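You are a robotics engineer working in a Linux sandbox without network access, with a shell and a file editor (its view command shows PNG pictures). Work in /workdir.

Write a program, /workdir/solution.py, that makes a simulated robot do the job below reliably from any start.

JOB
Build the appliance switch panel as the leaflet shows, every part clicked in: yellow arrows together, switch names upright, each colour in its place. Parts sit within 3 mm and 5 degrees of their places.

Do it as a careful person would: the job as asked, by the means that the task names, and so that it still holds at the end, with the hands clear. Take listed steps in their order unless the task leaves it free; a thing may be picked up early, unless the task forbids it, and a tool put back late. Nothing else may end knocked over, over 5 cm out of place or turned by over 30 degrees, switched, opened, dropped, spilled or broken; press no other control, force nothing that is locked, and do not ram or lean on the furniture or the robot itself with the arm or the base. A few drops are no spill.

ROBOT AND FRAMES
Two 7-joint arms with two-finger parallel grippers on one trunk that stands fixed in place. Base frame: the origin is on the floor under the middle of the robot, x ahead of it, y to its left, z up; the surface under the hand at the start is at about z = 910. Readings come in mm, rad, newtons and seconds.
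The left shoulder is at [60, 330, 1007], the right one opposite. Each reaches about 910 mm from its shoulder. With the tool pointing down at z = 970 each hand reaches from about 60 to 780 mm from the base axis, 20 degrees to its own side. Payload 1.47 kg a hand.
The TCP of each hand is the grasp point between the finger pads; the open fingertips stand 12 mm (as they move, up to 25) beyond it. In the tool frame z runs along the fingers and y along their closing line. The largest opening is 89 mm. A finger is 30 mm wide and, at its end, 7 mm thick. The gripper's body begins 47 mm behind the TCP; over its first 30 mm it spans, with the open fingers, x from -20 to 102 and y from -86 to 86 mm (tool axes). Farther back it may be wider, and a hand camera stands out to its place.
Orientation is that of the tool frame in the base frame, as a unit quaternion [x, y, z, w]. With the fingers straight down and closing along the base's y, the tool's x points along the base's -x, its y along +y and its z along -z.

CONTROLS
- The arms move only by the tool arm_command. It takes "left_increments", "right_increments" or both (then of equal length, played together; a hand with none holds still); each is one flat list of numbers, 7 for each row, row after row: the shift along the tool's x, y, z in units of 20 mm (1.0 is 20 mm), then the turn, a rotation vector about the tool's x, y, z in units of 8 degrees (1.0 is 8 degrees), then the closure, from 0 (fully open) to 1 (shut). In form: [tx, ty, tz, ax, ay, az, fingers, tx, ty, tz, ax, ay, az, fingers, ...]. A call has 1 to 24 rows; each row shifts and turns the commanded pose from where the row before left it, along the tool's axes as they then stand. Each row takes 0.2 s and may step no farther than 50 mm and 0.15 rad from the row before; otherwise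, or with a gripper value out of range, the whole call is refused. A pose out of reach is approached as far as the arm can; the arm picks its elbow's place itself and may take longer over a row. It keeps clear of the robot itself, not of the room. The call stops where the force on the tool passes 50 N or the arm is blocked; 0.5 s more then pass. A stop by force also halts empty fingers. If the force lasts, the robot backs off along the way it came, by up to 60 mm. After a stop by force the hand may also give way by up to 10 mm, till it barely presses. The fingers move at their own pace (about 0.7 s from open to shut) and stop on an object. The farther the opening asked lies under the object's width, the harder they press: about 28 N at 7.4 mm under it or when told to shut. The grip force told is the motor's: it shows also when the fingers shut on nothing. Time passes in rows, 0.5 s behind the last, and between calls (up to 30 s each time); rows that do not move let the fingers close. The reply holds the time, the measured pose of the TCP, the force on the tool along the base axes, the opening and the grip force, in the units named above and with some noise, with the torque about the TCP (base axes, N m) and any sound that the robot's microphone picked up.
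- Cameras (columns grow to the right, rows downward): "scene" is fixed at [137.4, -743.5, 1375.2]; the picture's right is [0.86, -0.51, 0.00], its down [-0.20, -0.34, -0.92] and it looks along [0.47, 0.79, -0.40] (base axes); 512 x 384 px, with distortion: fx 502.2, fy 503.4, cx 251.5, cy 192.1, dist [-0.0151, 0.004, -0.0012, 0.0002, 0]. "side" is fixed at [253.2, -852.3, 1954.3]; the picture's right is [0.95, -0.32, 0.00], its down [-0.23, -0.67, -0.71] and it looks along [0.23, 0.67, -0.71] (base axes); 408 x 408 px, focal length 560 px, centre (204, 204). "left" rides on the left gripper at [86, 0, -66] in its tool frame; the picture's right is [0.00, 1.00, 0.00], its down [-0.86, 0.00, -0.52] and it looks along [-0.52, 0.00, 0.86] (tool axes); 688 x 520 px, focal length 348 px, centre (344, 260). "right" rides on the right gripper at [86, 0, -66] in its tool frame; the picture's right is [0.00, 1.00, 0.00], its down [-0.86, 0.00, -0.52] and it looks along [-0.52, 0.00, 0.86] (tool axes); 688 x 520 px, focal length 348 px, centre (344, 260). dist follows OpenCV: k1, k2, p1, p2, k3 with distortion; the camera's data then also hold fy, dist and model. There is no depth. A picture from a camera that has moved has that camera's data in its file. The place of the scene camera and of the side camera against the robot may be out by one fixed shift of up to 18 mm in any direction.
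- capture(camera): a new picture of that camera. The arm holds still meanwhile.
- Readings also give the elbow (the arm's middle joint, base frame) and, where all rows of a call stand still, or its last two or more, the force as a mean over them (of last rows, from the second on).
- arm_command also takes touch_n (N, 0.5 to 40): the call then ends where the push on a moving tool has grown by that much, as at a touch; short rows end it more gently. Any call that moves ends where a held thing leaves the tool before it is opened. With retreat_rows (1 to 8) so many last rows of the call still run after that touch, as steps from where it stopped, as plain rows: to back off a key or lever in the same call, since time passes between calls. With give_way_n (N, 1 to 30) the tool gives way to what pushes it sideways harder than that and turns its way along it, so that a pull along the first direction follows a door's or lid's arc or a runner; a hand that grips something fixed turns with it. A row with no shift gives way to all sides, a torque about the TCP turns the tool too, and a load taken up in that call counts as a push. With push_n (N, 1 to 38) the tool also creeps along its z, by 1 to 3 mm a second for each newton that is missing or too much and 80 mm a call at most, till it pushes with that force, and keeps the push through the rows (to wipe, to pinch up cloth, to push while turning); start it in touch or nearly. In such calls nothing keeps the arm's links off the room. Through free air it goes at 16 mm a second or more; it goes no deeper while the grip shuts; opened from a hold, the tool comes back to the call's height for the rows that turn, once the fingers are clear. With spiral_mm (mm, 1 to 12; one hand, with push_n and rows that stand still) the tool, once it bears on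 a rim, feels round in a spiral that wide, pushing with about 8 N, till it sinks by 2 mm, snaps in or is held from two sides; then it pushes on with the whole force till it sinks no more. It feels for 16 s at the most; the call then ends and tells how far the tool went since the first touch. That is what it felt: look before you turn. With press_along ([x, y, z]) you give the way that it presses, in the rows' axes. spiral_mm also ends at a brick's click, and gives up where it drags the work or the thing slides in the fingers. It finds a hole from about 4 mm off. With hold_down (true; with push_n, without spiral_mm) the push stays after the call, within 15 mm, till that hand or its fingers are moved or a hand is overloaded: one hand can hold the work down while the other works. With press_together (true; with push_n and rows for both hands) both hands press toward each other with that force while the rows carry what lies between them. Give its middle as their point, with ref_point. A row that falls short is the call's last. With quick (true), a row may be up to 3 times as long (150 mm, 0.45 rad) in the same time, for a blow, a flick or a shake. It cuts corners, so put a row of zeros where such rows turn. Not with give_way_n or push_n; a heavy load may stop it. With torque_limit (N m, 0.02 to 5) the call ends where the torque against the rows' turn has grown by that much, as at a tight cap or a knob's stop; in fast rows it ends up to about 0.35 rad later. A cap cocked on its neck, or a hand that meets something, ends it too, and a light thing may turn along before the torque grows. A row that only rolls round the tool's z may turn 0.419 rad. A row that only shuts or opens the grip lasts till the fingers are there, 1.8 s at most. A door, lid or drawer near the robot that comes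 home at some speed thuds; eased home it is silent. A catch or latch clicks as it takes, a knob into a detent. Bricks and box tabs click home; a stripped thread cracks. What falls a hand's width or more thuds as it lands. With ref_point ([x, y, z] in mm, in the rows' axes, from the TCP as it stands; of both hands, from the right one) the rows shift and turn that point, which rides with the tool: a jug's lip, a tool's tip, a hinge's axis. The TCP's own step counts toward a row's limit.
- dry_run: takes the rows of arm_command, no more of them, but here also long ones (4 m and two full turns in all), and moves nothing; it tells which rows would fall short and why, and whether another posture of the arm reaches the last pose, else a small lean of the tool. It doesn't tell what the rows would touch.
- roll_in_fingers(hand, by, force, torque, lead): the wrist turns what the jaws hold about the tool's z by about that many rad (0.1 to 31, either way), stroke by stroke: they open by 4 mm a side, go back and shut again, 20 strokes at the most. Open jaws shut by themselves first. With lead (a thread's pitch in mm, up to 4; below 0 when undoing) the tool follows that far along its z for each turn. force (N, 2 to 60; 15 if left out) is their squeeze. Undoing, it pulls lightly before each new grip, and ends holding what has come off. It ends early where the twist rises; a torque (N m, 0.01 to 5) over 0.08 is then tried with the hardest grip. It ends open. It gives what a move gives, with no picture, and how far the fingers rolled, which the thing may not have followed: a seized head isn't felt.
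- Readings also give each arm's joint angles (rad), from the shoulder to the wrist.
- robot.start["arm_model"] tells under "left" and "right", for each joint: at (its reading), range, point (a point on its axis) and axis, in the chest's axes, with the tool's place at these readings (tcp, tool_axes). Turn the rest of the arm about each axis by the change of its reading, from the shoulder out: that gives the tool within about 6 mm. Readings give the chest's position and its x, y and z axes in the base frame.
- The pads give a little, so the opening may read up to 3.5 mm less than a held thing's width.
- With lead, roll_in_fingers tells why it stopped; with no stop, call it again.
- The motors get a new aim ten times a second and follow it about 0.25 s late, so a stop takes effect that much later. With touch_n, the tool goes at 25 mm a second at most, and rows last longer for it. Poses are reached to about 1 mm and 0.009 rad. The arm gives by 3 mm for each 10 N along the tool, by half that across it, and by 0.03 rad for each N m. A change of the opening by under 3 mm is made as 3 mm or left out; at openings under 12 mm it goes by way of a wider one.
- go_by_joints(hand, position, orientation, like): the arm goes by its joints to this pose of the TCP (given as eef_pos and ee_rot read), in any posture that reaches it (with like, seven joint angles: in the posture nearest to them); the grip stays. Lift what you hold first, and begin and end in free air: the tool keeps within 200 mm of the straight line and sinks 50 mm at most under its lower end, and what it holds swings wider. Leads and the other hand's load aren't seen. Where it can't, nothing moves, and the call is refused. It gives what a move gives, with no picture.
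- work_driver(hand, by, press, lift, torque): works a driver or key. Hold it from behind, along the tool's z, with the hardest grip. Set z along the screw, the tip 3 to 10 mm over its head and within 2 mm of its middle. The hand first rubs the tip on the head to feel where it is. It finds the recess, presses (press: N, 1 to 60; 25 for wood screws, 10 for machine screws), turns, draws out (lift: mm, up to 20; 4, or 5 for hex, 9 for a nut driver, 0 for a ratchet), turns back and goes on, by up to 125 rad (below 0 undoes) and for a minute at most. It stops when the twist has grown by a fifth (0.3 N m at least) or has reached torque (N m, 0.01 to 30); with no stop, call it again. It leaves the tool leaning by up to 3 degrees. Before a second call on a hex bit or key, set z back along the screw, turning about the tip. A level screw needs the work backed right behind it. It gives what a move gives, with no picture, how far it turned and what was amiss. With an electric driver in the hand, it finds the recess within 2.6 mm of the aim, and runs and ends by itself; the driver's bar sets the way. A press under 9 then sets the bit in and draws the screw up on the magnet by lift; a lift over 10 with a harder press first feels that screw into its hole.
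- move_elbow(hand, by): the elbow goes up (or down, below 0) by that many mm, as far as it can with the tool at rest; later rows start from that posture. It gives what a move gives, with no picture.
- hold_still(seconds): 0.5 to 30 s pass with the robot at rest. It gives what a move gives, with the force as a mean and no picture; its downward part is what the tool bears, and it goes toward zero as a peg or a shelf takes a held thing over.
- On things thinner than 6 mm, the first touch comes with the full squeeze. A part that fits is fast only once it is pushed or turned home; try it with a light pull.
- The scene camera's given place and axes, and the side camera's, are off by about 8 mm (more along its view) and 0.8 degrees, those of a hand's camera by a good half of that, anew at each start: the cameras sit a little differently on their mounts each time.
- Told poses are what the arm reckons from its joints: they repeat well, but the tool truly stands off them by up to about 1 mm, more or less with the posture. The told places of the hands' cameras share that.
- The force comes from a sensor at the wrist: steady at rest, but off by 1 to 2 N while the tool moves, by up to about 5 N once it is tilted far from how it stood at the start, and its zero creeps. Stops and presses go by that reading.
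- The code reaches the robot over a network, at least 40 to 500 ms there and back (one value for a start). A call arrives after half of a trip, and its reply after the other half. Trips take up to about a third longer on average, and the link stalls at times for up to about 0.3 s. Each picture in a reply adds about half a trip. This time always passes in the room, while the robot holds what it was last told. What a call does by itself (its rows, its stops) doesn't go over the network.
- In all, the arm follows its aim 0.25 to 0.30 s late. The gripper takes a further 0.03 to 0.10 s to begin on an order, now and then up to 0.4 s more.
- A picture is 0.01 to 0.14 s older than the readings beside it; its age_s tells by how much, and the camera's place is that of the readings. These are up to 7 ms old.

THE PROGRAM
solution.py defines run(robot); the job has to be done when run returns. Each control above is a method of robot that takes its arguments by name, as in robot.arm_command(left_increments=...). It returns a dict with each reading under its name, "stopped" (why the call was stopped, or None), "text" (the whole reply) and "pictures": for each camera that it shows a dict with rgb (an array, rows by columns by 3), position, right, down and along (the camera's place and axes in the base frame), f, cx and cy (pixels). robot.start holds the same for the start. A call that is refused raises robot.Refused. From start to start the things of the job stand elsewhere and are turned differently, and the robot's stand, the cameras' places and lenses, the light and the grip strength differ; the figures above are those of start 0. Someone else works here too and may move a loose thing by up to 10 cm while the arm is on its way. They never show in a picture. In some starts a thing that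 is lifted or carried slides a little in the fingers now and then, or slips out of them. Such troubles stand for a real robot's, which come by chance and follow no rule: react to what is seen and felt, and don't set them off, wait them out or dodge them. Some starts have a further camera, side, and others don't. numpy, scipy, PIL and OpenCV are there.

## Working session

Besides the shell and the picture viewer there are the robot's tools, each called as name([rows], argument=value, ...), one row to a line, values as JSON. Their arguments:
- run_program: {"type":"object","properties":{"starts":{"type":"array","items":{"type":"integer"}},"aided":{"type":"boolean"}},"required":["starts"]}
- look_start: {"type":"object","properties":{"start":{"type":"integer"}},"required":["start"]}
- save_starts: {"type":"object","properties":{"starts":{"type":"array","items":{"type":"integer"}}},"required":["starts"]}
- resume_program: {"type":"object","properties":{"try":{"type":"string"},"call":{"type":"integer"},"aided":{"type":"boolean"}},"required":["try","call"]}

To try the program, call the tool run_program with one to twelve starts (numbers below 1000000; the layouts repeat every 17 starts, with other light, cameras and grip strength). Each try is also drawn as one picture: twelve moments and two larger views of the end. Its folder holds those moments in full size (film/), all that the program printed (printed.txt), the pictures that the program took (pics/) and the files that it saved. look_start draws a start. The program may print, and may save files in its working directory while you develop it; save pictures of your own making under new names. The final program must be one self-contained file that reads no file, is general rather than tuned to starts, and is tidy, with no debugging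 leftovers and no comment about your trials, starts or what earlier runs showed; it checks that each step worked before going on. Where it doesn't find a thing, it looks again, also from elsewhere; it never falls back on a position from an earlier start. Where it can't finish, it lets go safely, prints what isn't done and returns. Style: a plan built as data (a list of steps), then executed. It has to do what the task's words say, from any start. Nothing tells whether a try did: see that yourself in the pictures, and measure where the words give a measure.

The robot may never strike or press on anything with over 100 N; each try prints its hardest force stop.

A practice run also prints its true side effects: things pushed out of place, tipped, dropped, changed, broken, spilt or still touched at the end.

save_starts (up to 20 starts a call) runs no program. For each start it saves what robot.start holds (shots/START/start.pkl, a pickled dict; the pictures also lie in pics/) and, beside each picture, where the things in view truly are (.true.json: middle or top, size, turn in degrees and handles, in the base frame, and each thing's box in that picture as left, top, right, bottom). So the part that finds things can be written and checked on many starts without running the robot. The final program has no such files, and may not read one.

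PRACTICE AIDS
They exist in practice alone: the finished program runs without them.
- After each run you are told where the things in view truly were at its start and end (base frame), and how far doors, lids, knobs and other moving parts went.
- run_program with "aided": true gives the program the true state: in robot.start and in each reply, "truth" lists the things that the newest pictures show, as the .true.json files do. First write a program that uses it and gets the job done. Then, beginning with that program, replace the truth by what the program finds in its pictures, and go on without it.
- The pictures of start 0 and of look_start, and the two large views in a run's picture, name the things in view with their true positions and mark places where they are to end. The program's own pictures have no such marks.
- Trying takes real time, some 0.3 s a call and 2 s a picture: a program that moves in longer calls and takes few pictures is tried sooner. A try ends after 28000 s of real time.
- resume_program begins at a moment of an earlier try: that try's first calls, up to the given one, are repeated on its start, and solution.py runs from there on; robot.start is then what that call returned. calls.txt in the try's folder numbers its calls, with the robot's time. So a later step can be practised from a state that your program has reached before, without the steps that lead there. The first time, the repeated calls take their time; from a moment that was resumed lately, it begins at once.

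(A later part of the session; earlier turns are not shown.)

View /workdir/v/m.png

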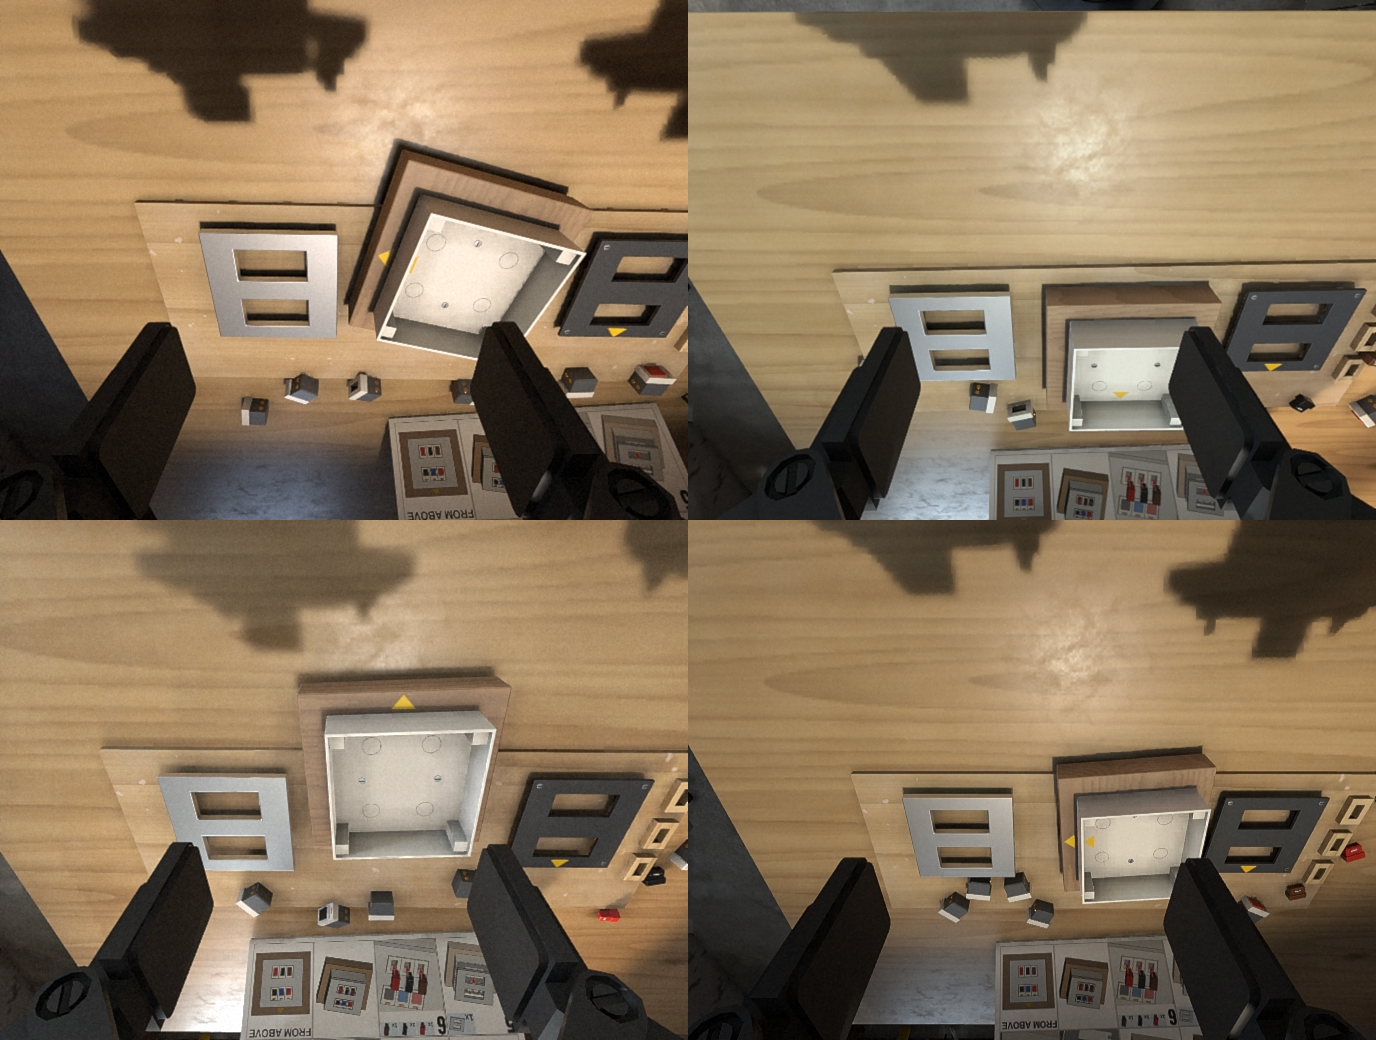

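```bash
cd /workdir && for s in 56 57 62 63; do echo "=========== $s"; grep -v '^ *[0-9]* *c[0-9]' runs/028_start$s/dbg.txt | grep -v '  hold \|  panel \|align pick\|next_move\|^ *[0-9]* \(pick\|set_down\|insert\|press\|let_go\|inspect\)' | cut -c1-185 | awk -v s=$s '{print} /is not to be seen/{n++} (s==56&&/blue switch is clicked/)||(s==57&&/slipped/){exit}' | awk -v s=$s 's<60 || /carrier|Setback|mounts|search/' ; done
```

```text
=========== 56
  87 interpret
 176   mounts [array([ 0.4,  6.6, -3.3,  0. , -0.1,  0.2]), array([-0.9, -4.4, -1.3, -0.2, -0.2,  0. ])] spots 54
 176     [473.  -67.6 960.8] 92 0.96 TRUE back box block d[-0.   0.4 -0.2] tilt 0/0 yaw 92.4/92.0
 176    grid frame [556.2 160.5 935.2] 90 0.93 TRUE grid frame d[0.2 0.5 0.2] tilt 0/0 yaw 90.0/-90.0
 176    face plate [ 556.  -264.7  937.1] 90 0.97 TRUE face plate d[ 0.   0.3 -0.9] tilt 0/0 yaw 90.0/-90.0
 176    black switch [ 739.  -139.   928.9] -2 0.92 TRUE black switch module d[-0.2  0.5 -0.7] tilt 79/78 yaw -1.5/1.0
 176     [710.9 -69.5 930.9] -87 0.92 TRUE fuse module d[-0.1  0.5 -0.1] tilt 90/90 yaw -87.2/180.0
 176     [ 748.4 -401.4  926.2] 174 0.90 TRUE fuse module d[ 0.4  0.6 -0.8] tilt 88/88 yaw 173.6/-4.0
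 176     [616.3 357.7 922.6] -19 0.91 TRUE red switch module d[0.3 1.3 0.6] tilt 89/90 yaw -18.7/167.0
 176     [ 698.3 -255.1  930.9] -0 0.95 TRUE fuse module d[ 0.3  0.9 -0.1] tilt 90/90 yaw -0.1/127.0
 176     [664.5  52.  930.7] 52 0.90 TRUE blue switch module d[-0.3  1.  -0.3] tilt 90/90 yaw 51.9/-97.0
 176    red fuse carrier [745.3 290.  921.3] 171 0.85 TRUE red fuse carrier d[0.3 1.  0.3] tilt 79/78 yaw 171.2/-9.0
 176    black fuse carrier [660.2 323.8 918.8] 162 0.89 TRUE black fuse carrier d[-0.8 -0.2  1.8] tilt 95/81 yaw 161.8/-165.0
 176    brown fuse carrier [515.1 362.5 916.3] -24 0.83 TRUE brown fuse carrier d[-0.9  0.5 -0.7] tilt 81/81 yaw -24.5/144.0
 176     [596.1 -49.1 921.4] -90 0.99 
 176     [ 916.7  -67.1 1022.6] -86 0.88 
 204   box [ 473.9  -67.2 1004.4] agr [92.4 97.1 83.9] TRUE back box block d[0.9 0.8 0.9] tilt 0/0 yaw 92.5/92.0
 213   -> grid frame True  [556.6 160.7 935.8] z [-0.0, -0.0, 1.0] agr [94.6 98.9] TRUE grid frame d[0.6 0.7 0.8] tilt 0/0 yaw -90.0/-90.0
 213   MOVE grid frame HOME left cost 0.2 w 33/47  tilt 0 -> -0 [ 473.9  -67.2 1004.4]
 300 ##### The grid frame is clicked in.
 308   ->  False  [616.3 357.9 923.9] z [0.98, -0.22, -0.0] agr [88.7 89.6] TRUE red switch module d[0.2 1.4 1.9] tilt 90/90 yaw -117.2/167.0
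 311   MOVE  up left cost 2.0 w 38/52  tilt -23 -> 68 [315. 160. 947.]
 348   -> red switch True  [314.3 159.3 928.4] z [0.01, 0.01, 1.0] agr [ 96.1 100. ] TRUE red switch module d[0.3 1.4 0.4] tilt 1/0 yaw 39.6/40.0
 348   MOVE red switch HOME right cost 0.0 w 38/50  tilt -1 -> 0 [ 442.   -93.7 1015.4]
 411 ##### The red switch is clicked in.
 424   -> blue switch False  [664.2  51.7 930.7] z [0.11, 0.99, 0.0] agr [91.4 98.6] TRUE blue switch module d[-0.6  0.7 -0.3] tilt 90/90 yaw -63.2/-97.0
 426   MOVE blue switch up left cost 0.8 w 38/52  tilt 52 -> -38 [315. 160. 947.]
 491   -> fuse module True  [315.8 160.5 929. ] z [0.01, 0.02, 1.0] agr [76.8 92.3] TRUE blue switch module d[-0.2 -0.4  1. ] tilt 1/0 yaw 38.6/39.0
 513   -> fuse module True  [ 698.3 -255.1  930.9] z [0.6, -0.8, -0.01] agr [100.   97.4] TRUE fuse module d[ 0.3  0.9 -0.1] tilt 90/90 yaw -104.1/127.0
 521   ->  False  [710.8 -70.  930.7] z [1.0, 0.0, 0.0] agr [100.   93.5] TRUE fuse module d[-0.2  0.  -0.3] tilt 90/90 yaw 49.0/180.0
 522   MOVE  lying right cost 1.3 w 38/52  tilt -23 -> -23 [392.4 246.3 922.2]
 580   -> fuse module True  [374.5 240.2 922.1] z [0.94, 0.33, -0.01] agr [94.7 87.3] TRUE fuse module d[-0.5  0.2  0.1] tilt 91/90 yaw -158.4/-160.0
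 598   -> fuse module True  [ 748.4 -401.9  926.7] z [-0.2, -0.98, 0.03] agr [98.5 97. ] TRUE fuse module d[ 0.4  0.1 -0.3] tilt 88/88 yaw 174.2/-4.0
 615   -> black switch True  [ 739.  -139.5  929. ] z [-0.59, -0.78, 0.2] agr [96.5 95.8] TRUE black switch module d[-0.2 -0.  -0.6] tilt 78/78 yaw -0.2/1.0
 615 search_panel
 642 ##### Setback: the blue switch is not to be seen.
 808 interpret
 831   mounts [array([ 0.4,  6.6, -3.3,  0. , -0.1,  0.2]), array([-0.9, -4.4, -1.3, -0.2, -0.2,  0. ])] spots 54
 831     [473.6 -71.3 966.5] 90 0.93 TRUE back box block d[-0.4  0.7 -0. ] tilt 0/0 yaw 90.5/91.0
 831    face plate [ 556.1 -264.8  937.2] 90 0.97 TRUE face plate d[ 0.1  0.2 -0.8] tilt 0/0 yaw 90.0/-90.0
 831    black switch [ 739.4 -139.1  928.6] -2 0.92 TRUE black switch module d[ 0.3  0.3 -1. ] tilt 79/78 yaw -1.7/1.0
 831     [ 748.7 -401.4  926.5] 176 0.94 TRUE fuse module d[ 0.7  0.6 -0.5] tilt 88/88 yaw 175.8/-4.0
 831     [ 698.4 -255.1  930.8] -26 0.94 TRUE fuse module d[ 0.4  0.9 -0.2] tilt 89/90 yaw -25.9/127.0
 831    fuse module [375.4 240.5 922.1] -54 0.93 TRUE fuse module d[0.4 0.5 0.1] tilt 90/90 yaw -54.2/-160.0
 831    blue switch [315.4 161.3 928.4] 39 0.89 TRUE blue switch module d[-0.6  0.3  0.4] tilt 0/0 yaw 39.4/39.0
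 831    red fuse carrier [745.3 289.9 922.1] 168 0.85 TRUE red fuse carrier d[0.3 0.9 1.1] tilt 75/78 yaw 167.9/-9.0
 831    brown fuse carrier [515.5 362.7 916.3] 30 0.83 TRUE brown fuse carrier d[-0.5  0.7 -0.7] tilt 89/81 yaw 29.7/144.0
 831    black fuse carrier [660.8 324.4 917.3] 3 0.79 TRUE black fuse carrier d[-0.2  0.4  0.3] tilt 78/81 yaw 2.6/-165.0
 831     [596.1 -49.1 921.4] -90 0.99 
 831     [ 916.7  -67.1 1022.6] -86 0.89 
 860   -> blue switch False  [328.4 173.2 945.3] z [-0.21, 0.09, 0.97] agr [29.4 41.7] TRUE blue switch module d[ 10.  -40.7  17.2] tilt 13/0 yaw 13.9/36.0
 860 ##### Setback: the blue switch is not where it was.
1041 interpret
1061   mounts [array([ 0.4,  6.6, -3.3,  0. , -0.1,  0.2]), array([-0.9, -4.4, -1.3, -0.2, -0.2,  0. ])] spots 56
1061     [473.7 -71.2 966.5] 90 0.93 TRUE back box block d[-0.3  0.8 -0. ] tilt 0/0 yaw 90.5/91.0
1061    face plate [ 555.8 -264.7  937.1] 90 0.94 TRUE face plate d[-0.2  0.3 -0.9] tilt 0/0 yaw 90.0/-90.0
1061    black switch [ 739.4 -139.2  929. ] -0 0.93 TRUE black switch module d[ 0.2  0.2 -0.6] tilt 79/78 yaw -0.4/1.0
1061     [ 748.7 -401.4  926.7] 175 0.93 TRUE fuse module d[ 0.7  0.6 -0.3] tilt 88/88 yaw 175.4/-4.0
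1061    fuse module [375.2 240.5 922.2] -178 0.94 TRUE fuse module d[0.2 0.5 0.2] tilt 91/90 yaw -178.0/-160.0
1061     [ 698.2 -255.3  931.1] -85 0.95 TRUE fuse module d[0.2 0.7 0.1] tilt 90/90 yaw -85.3/127.0
1061    blue switch [318.9 214.6 928.9] 36 0.89 TRUE blue switch module d[1.  0.6 0.9] tilt 1/0 yaw 36.3/36.0
1061    red fuse carrier [745.5 290.  921.1] 170 0.85 TRUE red fuse carrier d[0.5 1.  0.1] tilt 78/78 yaw 170.4/-9.0
1061    brown fuse carrier [515.4 362.5 916. ] -15 0.83 TRUE brown fuse carrier d[-0.6  0.5 -1. ] tilt 85/81 yaw -15.0/144.0
1061    black fuse carrier [661.  324.2 917.6] 28 0.83 TRUE black fuse carrier d[-0.   0.2  0.6] tilt 78/81 yaw 27.7/-165.0
1061     [596.1 -49.1 921.4] -90 1.00 
1061     [ 916.7  -67.1 1022.6] -86 0.87 
1097   -> blue switch True  [318.1 214.7 927.8] z [0.01, -0.01, 1.0] agr [97.  93.3] TRUE blue switch module d[ 0.1  0.6 -0.2] tilt 1/0 yaw 35.8/36.0
1097   MOVE blue switch HOME right cost 0.0 w 38/50  tilt 1 -> -0 [ 440.6  -71.6 1014.5]
1210 ##### The blue switch is clicked in.
=========== 57
  68 interpret
 150   mounts [array([ 1.2, -0.1,  4.2,  0.3,  0.1,  0.1]), array([-2.7, -1.3,  2.3, -0.3, -0. , -0.1])] spots 57
 150     [536.5  68.3 961.9] -175 0.97 TRUE back box block d[0.5 0.3 0.9] tilt 0/0 yaw -175.0/-175.0
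 150    grid frame [556.6 260.2 935.5] 90 0.98 TRUE grid frame d[0.6 0.2 0.5] tilt 0/0 yaw 90.0/-90.0
 150    face plate [ 556.9 -165.4  937.9] 90 0.92 TRUE face plate d[ 0.9 -0.4 -0.1] tilt 0/0 yaw 90.0/-90.0
 150     [ 660.9 -150.8  931.5] -52 0.93 TRUE fuse module d[-0.1  0.2  0.5] tilt 89/90 yaw -51.6/171.0
 150    black switch [747.9 212.  928.1] -1 0.93 TRUE black switch module d[0.9 0.3 0.3] tilt 83/82 yaw -0.5/0.0
 150     [ 710.8 -195.6  932.3] -22 0.91 TRUE fuse module d[0.8 0.4 1.3] tilt 90/90 yaw -22.5/136.0
 150     [727.4 -51.2 931.8] 165 0.86 TRUE blue switch module d[ 0.2 -0.   0.8] tilt 90/90 yaw 164.8/67.0
 150     [662.8 -90.8 932. ] -22 0.91 TRUE fuse module d[0.8 0.2 1. ] tilt 90/90 yaw -22.0/-162.0
 151    red switch [720.9 300.7 932.5] -93 0.88 TRUE red switch module d[1.1 0.6 1.6] tilt 90/90 yaw -93.4/-26.0
 151    red fuse carrier [601.3 429.  917.1] 28 0.86 TRUE red fuse carrier d[1.3 1.  0.1] tilt 79/81 yaw 27.7/-154.0
 151    black fuse carrier [500.3 436.4 916.8] -53 0.82 TRUE black fuse carrier d[ 0.3  0.4 -0.2] tilt 83/81 yaw -52.5/168.0
 151    brown fuse carrier [679.1 366.4 927.5] 58 0.87 TRUE brown fuse carrier d[1.1 0.4 1.5] tilt 89/90 yaw 58.5/-161.0
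 151     [596.9  49.9 921.6] -90 0.96 
 151     [ 928.7   81.5 1025. ] -86 0.85 
 190   box [ 536.7   68.1 1004.7] agr [88.3 91.6 88.4 80.7 82.9] TRUE back box block d[ 0.7 -0.1  1.2] tilt 0/0 yaw -175.0/-175.0
 196   -> grid frame True  [555.9 260.4 935.6] z [-0.0, 0.0, 1.0] agr [100.   98.9] TRUE grid frame d[-0.1  0.4  0.6] tilt 0/0 yaw -90.0/-90.0
 196   MOVE grid frame HOME left cost 0.2 w 33/47  tilt -0 -> 0 [ 536.7   68.1 1004.7]
 243 ##### The grid frame is clicked in.
 256   -> red switch True  [720.7 300.8 933. ] z [-0.89, 0.45, 0.01] agr [91.2 92.2] TRUE red switch module d[-0.1  0.7  2.1] tilt 90/90 yaw 29.5/-26.0
 259   MOVE red switch up left cost 0.9 w 38/52  tilt 52 -> -38 [ 315. -160.  947.]
 296   -> red switch True  [ 315.4 -161.   929.4] z [-0.02, 0.01, 1.0] agr [80.4 91. ] TRUE red switch module d[1.4 0.  1.4] tilt 1/0 yaw 60.8/60.0
 296   MOVE red switch HOME left cost 0.0 w 38/50  tilt -1 -> 0 [ 564.4   37.4 1015.8]
 345 ##### The red switch is clicked in.
 358   -> fuse module False  [ 661.2 -150.9  931.6] z [0.99, -0.14, -0.01] agr [80.5 98.6] TRUE fuse module d[0.2 0.1 0.6] tilt 90/90 yaw 147.5/171.0
 362   ->  False  [662.5 -91.1 931.1] z [0.95, 0.3, 0.0] agr [95.8 92.2] TRUE fuse module d[ 0.5 -0.1  0.1] tilt 90/90 yaw -25.1/-162.0
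 364   MOVE  lying right cost 1.1 w 38/52  tilt 15 -> 15 [324.2 -56.  922.2]
 396   -> fuse module False  [315.2 -40.  922.1] z [0.5, -0.87, 0.01] agr [100.   97.4] TRUE fuse module d[ 0.2 -0.   0.1] tilt 89/90 yaw -51.0/120.0
 404   -> fuse module True  [ 710.4 -195.4  930.9] z [0.72, -0.7, -0.0] agr [100.   93.9] TRUE fuse module d[-0.6  0.6 -0.1] tilt 90/90 yaw 15.8/136.0
 414   ->  False  [727.6 -51.9 932. ] z [0.92, -0.4, -0.0] agr [91.5 84.8] TRUE blue switch module d[ 0.4 -0.7  1. ] tilt 90/90 yaw -161.1/67.0
 415   MOVE  lying right cost 1.0 w 38/52  tilt 30 -> 30 [329.2 291.9 922.2]
 452   ->  False  [314.5 280.  922. ] z [0.78, 0.63, 0.01] agr [89.3 93.5] TRUE blue switch module d[ 0.1  1.2 -0. ] tilt 89/90 yaw 1.6/-141.0
 455   MOVE  up left cost 1.0 w 38/52  tilt -37 -> 52 [ 315. -200.  947.]
 506   -> blue switch True  [ 317.3 -199.2  929. ] z [-0.02, 0.01, 1.0] agr [ 86.3 100. ] TRUE blue switch module d[ 1.3 -0.2  1. ] tilt 1/0 yaw 19.7/20.0
 506   MOVE blue switch HOME left cost 0.0 w 38/50  tilt -1 -> 0 [ 539.2   35.5 1015.9]
 564 ##### The blue switch is clicked in.
 577   -> black switch False  [742.3 216.7 926.5] z [-0.31, -0.21, 0.93] agr [62.3 49.2] TRUE black switch module d[-43.3 -56.7   6.3] tilt 22/90 yaw 0.2/97.0
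 577 ##### Setback: the black switch is not where it was.
 710 interpret
 731   mounts [array([ 1.2, -0.1,  4.2,  0.3,  0.1,  0.1]), array([-2.7, -1.3,  2.3, -0.3, -0. , -0.1])] spots 57
 731     [536.8  67.7 967.6] -175 0.91 TRUE back box block d[ 0.8 -0.4  1.1] tilt 0/0 yaw -174.9/-175.0
 731    face plate [ 557.  -165.5  937.8] 90 0.89 TRUE face plate d[ 1.  -0.5 -0.2] tilt 0/0 yaw 90.0/-90.0
 731     [314.5 -40.3 922.5] 131 0.98 TRUE fuse module d[-0.5 -0.3  0.5] tilt 91/90 yaw 130.5/120.0
 731     [ 710.7 -196.1  932.5] -108 0.92 TRUE fuse module d[-0.3 -0.1  1.5] tilt 89/90 yaw -108.3/136.0
 731     [785.5 275.5 923. ] 52 0.93 TRUE black switch module d[0.7 0.5 1. ] tilt 91/90 yaw 51.7/97.0
 731     [ 661.1 -150.9  932.1] -0 0.95 TRUE fuse module d[0.1 0.1 1.1] tilt 89/90 yaw -0.1/171.0
 731    red fuse carrier [601.2 428.7 917.7] 22 0.86 TRUE red fuse carrier d[1.2 0.7 0.7] tilt 78/81 yaw 22.3/-154.0
 731    black fuse carrier [500.4 435.9 917.6] -49 0.83 TRUE black fuse carrier d[ 0.4 -0.1  0.6] tilt 81/81 yaw -49.4/168.0
 731    brown fuse carrier [679.2 366.3 927. ] 20 0.85 TRUE brown fuse carrier d[0.2 0.3 1. ] tilt 90/90 yaw 19.5/-161.0
 731     [596.9  49.9 921.6] -90 0.97 
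 731     [ 928.7   81.5 1025. ] -86 0.85 
 763   -> fuse module True  [315.1 -40.1 922. ] z [0.5, -0.87, 0.01] agr [100. 100.] TRUE fuse module d[ 0.1 -0.1  0. ] tilt 90/90 yaw -48.0/120.0
 771   -> fuse module False  [ 660.8 -150.8  931.4] z [0.99, -0.15, -0.01] agr [97.1 94. ] TRUE fuse module d[-0.2  0.2  0.4] tilt 90/90 yaw 54.2/171.0
 780   -> fuse module True  [ 710.7 -195.5  931.3] z [0.72, -0.7, -0.0] agr [98.4 92.2] TRUE fuse module d[-0.3  0.5  0.3] tilt 90/90 yaw -150.6/136.0
 795   -> black switch True  [785.  275.4 923.8] z [0.13, -0.99, 0.01] agr [84.3 83.1] TRUE black switch module d[0.2 0.4 1.8] tilt 90/90 yaw 41.6/97.0
 796   MOVE black switch lying left cost 0.5 w 37/53  tilt 22 -> 22 [305.8 176.  922.2]
 843   -> black switch True  [314.8 159.3 923.4] z [-0.5, 0.87, -0.02] agr [98.5 89.4] TRUE black switch module d[ 0.8 -0.   1.3] tilt 91/90 yaw 92.6/-60.0
 845   MOVE black switch up right cost 1.1 w 38/52  tilt -31 -> 60 [315. 160. 947.]
 901   -> black switch True  [315.1 160.  928. ] z [-0.01, 0.0, 1.0] agr [100.   95.8] TRUE black switch module d[ 0.1 -0.  -0. ] tilt 0/0 yaw -80.3/-80.0
 901   MOVE black switch HOME right cost 0.0 w 38/50  tilt -0 -> 0 [ 514.8   32.7 1015.7]
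 916 ##### Setback: the part slipped out of the fingers.
=========== 62
 156   mounts [array([-2.5, -0.4,  8.6, -0.2, -0.3,  0.2]), array([  0.5,  -1.1, -10.2,  -0.5,  -0.2,  -0. ])] spots 56
 157    black fuse carrier [512.4 372.8 926.1] -137 0.90 TRUE black fuse carrier d[-0.6  0.8  0.1] tilt 96/90 yaw -136.7/-132.0
1474   -> black fuse carrier True red 0.24 [513.  372.6 926.4] z [0.66, 0.75, 0.01] agr [83.6 83.8] TRUE black fuse carrier d[0.  0.6 0.4] tilt 89/90 yaw -2.4/-132.0
1474 search_panel
1505 ##### Setback: the brown fuse carrier is not to be seen.
1667   mounts [array([-2.5, -0.4,  8.6, -0.2, -0.3,  0.2]), array([  0.5,  -1.1, -10.2,  -0.5,  -0.2,  -0. ])] spots 57
1667    red fuse carrier [521.1 484.3 915.6] 113 0.91 TRUE red fuse carrier d[-0.9  1.3 -1.4] tilt 74/81 yaw 113.1/-39.0
1667    brown fuse carrier [618.2 524.3 918.1] 17 0.89 TRUE brown fuse carrier d[-0.8  1.3  1.1] tilt 77/81 yaw 16.6/179.0
1667    black fuse carrier [512.8 372.8 926.3] 92 0.85 TRUE black fuse carrier d[-0.2  0.8  0.3] tilt 88/90 yaw 91.5/-132.0
1688   -> brown fuse carrier True red 0.47 [618.3 523.8 917. ] z [0.99, -0.03, 0.12] agr [81.4 89.2] TRUE brown fuse carrier d[-0.7  0.8 -0. ] tilt 83/81 yaw 15.9/179.0
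1695   -> black fuse carrier True red 0.24 [512.6 372.  926.1] z [0.64, 0.76, 0.01] agr [82.4 74.3] TRUE black fuse carrier d[-0.4 -0.   0.1] tilt 89/90 yaw -17.7/-132.0
1707   -> red fuse carrier True red 1.24 [522.2 482.5 916.4] z [-0.78, 0.61, 0.14] agr [95.9 91.8] TRUE red fuse carrier d[ 0.2 -0.5 -0.6] tilt 82/81 yaw 138.5/-39.0
1712   MOVE brown fuse carrier up left cost 3.6 w 25/39  tilt -16 -> 68 [ 315.  -160.   934.8]
1755   -> brown fuse carrier True red 0.47 [ 315.5 -160.2  924.1] z [-0.04, -0.01, 1.0] agr [81.8  2.8] TRUE brown fuse carrier d[22.5 65.8  7.1] tilt 3/90 yaw -99.5/72.0
1755 ##### Setback: the brown fuse carrier is not where it was.
1896   mounts [array([-2.5, -0.4,  8.6, -0.2, -0.3,  0.2]), array([  0.5,  -1.1, -10.2,  -0.5,  -0.2,  -0. ])] spots 57
1896    red fuse carrier [521.6 483.7 916.8] 92 0.89 TRUE red fuse carrier d[-0.4  0.7 -0.2] tilt 82/81 yaw 92.1/-39.0
1896    black fuse carrier [512.6 372.6 926.2] -126 0.85 TRUE black fuse carrier d[-0.4  0.6  0.2] tilt 96/90 yaw -125.7/-132.0
1896    brown fuse carrier [ 292.8 -226.1  916.7] -11 0.90 TRUE brown fuse carrier d[-0.2 -0.1 -0.3] tilt 90/90 yaw -11.5/72.0
1924   -> brown fuse carrier True red 0.45 [ 293.5 -226.9  917.4] z [-0.29, -0.96, 0.0] agr [81.2 72.6] TRUE brown fuse carrier d[ 0.5 -0.9  0.4] tilt 90/90 yaw 170.5/72.0
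1939   -> black fuse carrier True red 0.24 [512.2 372.2 925.8] z [0.66, 0.76, 0.01] agr [75.  78.4] TRUE black fuse carrier d[-0.8  0.2 -0.2] tilt 89/90 yaw 4.6/-132.0
1948   -> red fuse carrier True red 1.25 [522.4 482.6 916.1] z [-0.78, 0.61, 0.14] agr [91.8 89. ] TRUE red fuse carrier d[ 0.4 -0.4 -0.9] tilt 82/81 yaw 137.2/-39.0
1950   MOVE brown fuse carrier lying left cost 2.2 w 25/39  tilt -1 -> 0 [ 321.2 -170.7  916.2]
2009   -> brown fuse carrier True red 0.53 [ 314.  -157.   916.6] z [0.49, -0.86, 0.15] agr [87.1 85.1] TRUE brown fuse carrier d[ 0.   1.  -0.4] tilt 81/81 yaw -62.4/120.0
2014   MOVE brown fuse carrier up right cost 2.1 w 25/39  tilt 59 -> -23 [ 315.  -160.   934.8]
2069   -> brown fuse carrier True red 0.60 [ 314.9 -159.9  921.7] z [0.02, 0.02, 1.0] agr [89.2 74.4] TRUE brown fuse carrier d[-1.1 -0.9 -1.3] tilt 2/0 yaw -119.7/60.0
2069   MOVE brown fuse carrier HOME left cost 0.0 w 26/38  tilt -2 -> -0 [ 487.6   87.2 1025.5]
2185 ##### The brown fuse carrier is clicked in.
2186   MOVE black fuse carrier lying left cost 3.3 w 33/42 ROUGH tilt 0 -> 0 [ 310.6 -171.6  916.5]
2235   -> black fuse carrier True red 0.27 [ 315.8 -158.6  915.9] z [-0.39, -0.92, 0.03] agr [74.  72.6] TRUE black fuse carrier d[ 0.8  1.4 -1.1] tilt 88/81 yaw -121.0/68.0
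2235   MOVE black fuse carrier lying left cost 2.3 w 25/39  tilt -2 -> 0 [ 321.2 -170.7  916.2]
2296   -> black fuse carrier True red 0.27 [ 314.8 -159.6  916.7] z [0.49, -0.86, 0.15] agr [90.  85.5] TRUE black fuse carrier d[-0.2  0.4 -0.3] tilt 82/81 yaw -58.5/120.0
2300   MOVE black fuse carrier up right cost 2.1 w 25/39  tilt 59 -> -23 [ 315.  -160.   934.8]
2354   -> black fuse carrier True red 0.26 [ 316.1 -160.9  923.6] z [-0.02, 0.0, 1.0] agr [81.5 83.7] TRUE black fuse carrier d[1.1 0.1 0.6] tilt 1/0 yaw 160.6/-20.0
2354   MOVE black fuse carrier HOME left cost 0.0 w 26/38  tilt 1 -> -0 [ 490.2   62.  1025.4]
2449 ##### The black fuse carrier is clicked in.
2454   MOVE red fuse carrier up left cost 2.2 w 25/39  tilt 60 -> -23 [ 315.  -160.   934.8]
2493   -> red fuse carrier True red 1.20 [ 315.2 -159.6  922.7] z [-0.02, 0.0, 1.0] agr [ 87.7 100. ] TRUE red fuse carrier d[ 0.2  0.4 -0.3] tilt 1/0 yaw -179.2/0.0
2494   MOVE red fuse carrier HOME left cost 0.0 w 26/38  tilt 1 -> 0 [ 492.8   47.7 1025.5]
2583 ##### The red fuse carrier is clicked in.
=========== 63
 163   mounts [array([ 0.7, -3. ,  8.3, -0. , -0.1, -0.2]), array([-2.9, -0.5, -4.3, -0.1,  0.7, -0.2])] spots 57
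 163    red fuse carrier [711.1 340.7 925.4] -117 0.90 TRUE red fuse carrier d[-0.9 -0.3 -0.6] tilt 92/90 yaw -117.4/-66.0
 163    brown fuse carrier [535.  423.3 917. ] -101 0.88 TRUE brown fuse carrier d[-1.   0.3  0. ] tilt 82/81 yaw -101.2/76.0
1521   -> brown fuse carrier True red 0.54 [535.6 423.1 916.6] z [-0.22, -0.97, 0.13] agr [78.6 85.1] TRUE brown fuse carrier d[-0.4  0.1 -0.4] tilt 83/81 yaw -103.9/76.0
1537   -> red fuse carrier True red 1.19 [710.9 340.5 925.8] z [0.14, 0.99, -0.0] agr [90.5 86.5] TRUE red fuse carrier d[-1.1  0.5 -0.2] tilt 90/90 yaw 172.7/-66.0
1538   MOVE brown fuse carrier lying left cost 2.9 w 25/39  tilt -0 -> -8 [ 326.7 -155.8  916.2]
1591   -> brown fuse carrier True red 0.50 [ 315.  -161.   916.5] z [0.94, 0.31, 0.16] agr [71.  84.5] TRUE brown fuse carrier d[ 0.  -0.  -0.5] tilt 81/81 yaw 21.4/-161.0
1596   MOVE brown fuse carrier up right cost 2.2 w 25/39  tilt 59 -> -23 [ 315.  -160.   934.8]
1656   -> brown fuse carrier True red 0.57 [ 314.6 -160.   922.4] z [0.01, 0.03, 1.0] agr [92.3 71.2] TRUE brown fuse carrier d[-0.4  0.  -0.6] tilt 2/0 yaw -119.2/60.0
1656   MOVE brown fuse carrier HOME left cost 0.0 w 26/38  tilt -2 -> 0 [ 543.2   67.8 1025.9]
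1772 ##### The brown fuse carrier is clicked in.
1772 search_panel
1794 ##### Setback: the black fuse carrier is not to be seen.
1952   mounts [array([ 0.7, -3. ,  8.3, -0. , -0.1, -0.2]), array([-2.9, -0.5, -4.3, -0.1,  0.7, -0.2])] spots 57
1952    red fuse carrier [711.4 340.4 925.9] -95 0.92 TRUE red fuse carrier d[-0.6  0.4 -0.1] tilt 92/90 yaw -94.8/-66.0
1952    black fuse carrier [541.3 478.1 915.6] -153 0.86 TRUE black fuse carrier d[-0.7  0.1 -1.4] tilt 84/81 yaw -152.6/36.0
1984   -> black fuse carrier True red 0.29 [541.  477.8 916.5] z [-0.77, -0.61, 0.18] agr [88.4 83.8] TRUE black fuse carrier d[-1.  -0.2 -0.5] tilt 79/81 yaw -150.2/36.0
1998   -> red fuse carrier True red 1.19 [711.1 340.4 925.9] z [0.14, 0.99, -0.01] agr [98.4 86.5] TRUE red fuse carrier d[-0.9  0.4 -0.1] tilt 90/90 yaw -155.9/-66.0
2004   MOVE black fuse carrier up left cost 2.6 w 25/39  tilt -12 -> 68 [ 315.  -160.   934.8]
2060   -> black fuse carrier True red 0.25 [ 315.7 -160.2  922.3] z [-0.0, -0.02, 1.0] agr [75.5 96.8] TRUE black fuse carrier d[-0.3 -0.2 -0.7] tilt 1/0 yaw -118.4/61.0
2061   MOVE black fuse carrier HOME left cost 0.0 w 26/38  tilt 1 -> -0 [ 546.1   52.3 1026. ]
2182 ##### The black fuse carrier is clicked in.
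2183   MOVE red fuse carrier lying left cost 2.2 w 25/39  tilt 1 -> 0 [ 308.8 -149.3  916.2]
2235   -> red fuse carrier True red 1.33 [ 314.3 -160.6  916.9] z [-0.5, 0.86, 0.02] agr [84.5 91.8] TRUE red fuse carrier d[-0.7  0.4 -0.1] tilt 89/90 yaw 157.8/-60.0
2240   MOVE red fuse carrier up left cost 2.9 w 25/39  tilt 59 -> -30 [ 315.  -160.   934.8]
2288   -> red fuse carrier True red 1.24 [ 314.6 -160.1  922.6] z [0.0, -0.0, 1.0] agr [87.7 95.4] TRUE red fuse carrier d[-0.4  0.9 -0.4] tilt 0/0 yaw -160.4/19.0
2288   MOVE red fuse carrier HOME left cost 0.0 w 26/38  tilt -0 -> -0 [ 546.3   27.3 1025.5]
2387 ##### The red fuse carrier is clicked in.
```

```bash
cd /workdir && grep -v PIC runs/028_start59/dbg.txt | awk '/c553 /{f=1} f{print} /c68[0-9] /{exit}' | grep -v ' go_ ' | cut -c1-200; for s in 59 60 61 62 63; do echo $s; grep -c spiral runs/028_start$s/dbg.txt; grep 'felt' runs/028_start$s/dbg.txt | tr '\n' ' '; echo; grep -c REFUSED runs/028_start$s/dbg.txt; done
```

```text
1219   hold [-0.4 -0.1  5.8 -0.   2.2 -0. ] agr 1.00 TRUE fuse module d[-0.4  0.4  0.1] tilt 2/0 yaw -69.7/110.0
1219   panel [ 0.2 -0.3 -0.1 -0.1 -0.1  0.1] agr 0.97 TRUE back box block d[0.3 0.4 0.5] tilt 0/0 yaw -69.7/-70.0
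1222     c555 r arm 2  [ 577.5  -69.3 1086.2] F [-0.6 -0.1  0.1] o 0.0 right hand): the held thing left the tool; the commanded pose is now the  
1222 ##### The fuse module left the fingers over its seat.
1223     c556 r arm 3  [ 578.   -70.1 1115.8] F [-0.4 -0.5 -0.1] o 0.0   
1223 press fuse module fuse module
1225     c557 r arm 2  [ 577.9  -70.  1115.9] F [-0.3 -0.5 -0.1] o 22.8   
1230     c559 r arm 12 {'touch_n': 5} [ 576.   -64.9 1055.6] F [-0.5 -0.4  0.1] o 22.8   
1230     c560 r arm 1  [ 576.   -64.8 1055.8] F [-0.5 -0.6  0.1] o 22.8   
1231     c561 r arm 1  [ 576.8  -65.3 1055.5] F [-0.4 -0.4  0.3] o 22.8   
1237     c562 r arm 14 {'push_n': 6} [ 576.9  -65.  1040.3] F [-1.7 -0.9  6.9] o 23.2   
1241     c563 r arm 5 {'push_n': 8} [ 576.8  -65.1 1040.3] F [-1.1  0.3  8.1] o 23.2   
1245     c564 r arm 5 {'push_n': 13} [ 576.8  -65.2 1040.2] F [-1.8 -0.7 13.7] o 23.2   
1248     c565 r arm 5 {'push_n': 18} [ 576.4  -65.3 1040.1] F [-2.5 -2.  17.5] o 23.6   
1252     c566 r arm 5 {'push_n': 22} [ 574.9  -66.2 1040.1] F [-6.8 -4.5 22.1] o 18.4   
1257     c567 r arm 5 {'push_n': 26} [ 574.7  -66.5 1039.9] F [-3.8 -3.4 26.5] o 18.4   
1262     c568 r arm 5 {'push_n': 30} [ 573.4  -66.6 1039.9] F [-6.3 -4.2 29.7] o 19.6   
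1266     c569 r arm 5 {'push_n': 34} [ 573.1  -66.8 1039.7] F [-6.1 -3.5 34.3] o 20.4   
1270     c570 r arm 5 {'push_n': 38} [ 572.7  -67.1 1039.6] F [-4.  -2.8 37.3] o 21.2   
1273     c571 r arm 5 {'push_n': 38} [ 573.1  -66.9 1038.4] F [ 0.   0.  31.8] o 29.2   
1277     c572 r arm 5  [ 572.4  -67.  1039.4] F [-3.9 -1.9 40.4] o 21.2   
1281     c573 r arm 5 {'push_n': 1} [ 571.7  -67.7 1040.2] F [-0.2 -0.4  0.9] o 22.4 right hand): the held thing left the tool; the commanded pose is now the  
1283     c574 r arm 3  [ 571.9  -68.1 1074.9] F [-0.5 -0.4 -0.1] o 22.4   
1283 inspect fuse module
1287     c576 r arm 2  [ 576.8  -98.8 1085.4] F [-1.1 -0.3  0.2] o 88.8   
1291   -> fuse module False  [578.2 -65.2 988.5] z [0.0, -0.01, -1.0] agr [69.4 85.4] TRUE fuse module d[ 10.2 -23.2  -8.5] tilt 179/0 yaw 110.5/110.0
1291 next_move fuse module fuse module
1292 ##### Setback: no grip on the fuse module is free.
1292 let_go
1296     c580 r arm 3  [ 594.8 -108.4 1116.6] F [-2.3 -0.9  0.2] o 88.8   
1439 interpret
1453   mounts [array([ 1.3,  0.1,  2.6,  0.1, -0.1,  0. ]), array([-3.9, -3.2,  1.1,  0.4,  0.3,  0.2])] spots 57
1453     [599.9 -30.3 967.2] -70 0.94 TRUE back box block d[0.9 0.7 0.7] tilt 0/0 yaw -69.8/-70.0
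1453    face plate [ 548.9 -246.1  937.1] 94 0.91 TRUE face plate d[ 0.9 -0.1 -0.9] tilt 0/0 yaw 93.8/-86.0
1453     [ 305.2 -144.8  928.1] -73 0.91 TRUE fuse module d[0.2 0.2 0.1] tilt 83/83 yaw -73.5/106.0
1453    red fuse carrier [520.4 427.8 917.3] 179 0.89 TRUE red fuse carrier d[ 0.4 -0.2  0.3] tilt 91/90 yaw 179.4/-134.0
1453    black fuse carrier [518.2 398.1 916.3] -75 0.87 TRUE black fuse carrier d[ 1.2  1.1 -0.7] tilt 81/81 yaw -74.5/100.0
1453    brown fuse carrier [590.5 391.7 916.9] -23 0.89 TRUE brown fuse carrier d[ 0.5  0.7 -0.1] tilt 87/81 yaw -23.0/179.0
1453     [574.3 -29.  921.4] -86 0.99 
1453     [ 922.5   50.  1024.2] -87 0.81 
1453 inspect 
1472   -> fuse module True  [ 305.3 -145.2  928.4] z [-0.95, -0.27, 0.12] agr [ 97.2 100. ] TRUE fuse module d[ 0.3 -0.2  0.4] tilt 83/83 yaw -74.0/106.0
1472 next_move fuse module fuse module
1475   MOVE fuse module lying right cost 1.3 w 37/53  tilt 53 -> -38 [ 332.4 -153.7  922.2]
1475 pick fuse module
1482     c668 r arm 2  [ 280.4 -480.1 1229.8] F [-0.6 -0.2  0.1] o 52.8   
1490   align pick [ 0.2 -0.  -0.1 -0.5  0.   0.2] agr 0.97 TRUE fuse module d[ 0.4 -0.1  0.2] tilt 83/83 yaw -73.8/106.0
1491     c673 r arm 2  [ 301.4 -124.7  979. ] F [0.1 0.4 0.5] o 52.8   
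1494     c674 r arm 15 {'touch_n': 6} [ 301.3 -124.4  943.8] F [-0.2  0.3  0.5] o 52.8   
1496     c675 r arm 2  [ 301.4 -124.3  943.8] F [0.1 0.3 0.5] o 36.8   
1499     c676 r arm 4  [ 301.1 -124.4  988.2] F [0.1 0.2 0.1] o 36.8   
1499 set_down fuse module
1511   hold [-0.3 -0.7 -0.2 -0.1 -0.9 -0.2] agr 0.97 TRUE fuse module d[-0.5  0.2 -0.5] tilt 90/90 yaw -74.9/113.0
1514     c681 r arm 3  [ 311.1 -144.3  954.7] F [0.3 0.3 0.1] o 36.8   
59
3
2315   felt [-0.  -0.   0.5] 2477   felt [-0.   0.   3.9] 2598   felt [-0.  -0.   0.7] 
4
60
4
2187   felt [-0.  -0.   0.9] 2374   felt [ 0.  -0.  -0.4] 2507   felt [ 0.  -0.  -0.1] 
2
61
4
1638   felt [-0.  -0.   1.6] 1872   felt [ 0.  -0.   4.1] 2093   felt [ 0. -0.  1.] 
1
62
3
2118   felt [ 0.  -0.   0.4] 2397   felt [ 0.  -0.   2.2] 2526   felt [ 0.  -0.   1.3] 
0
63
3
1707   felt [-0.  0. -0.] 2103   felt [-0. -0.  0.] 2322   felt [-0.  -0.   0.7] 
0
```

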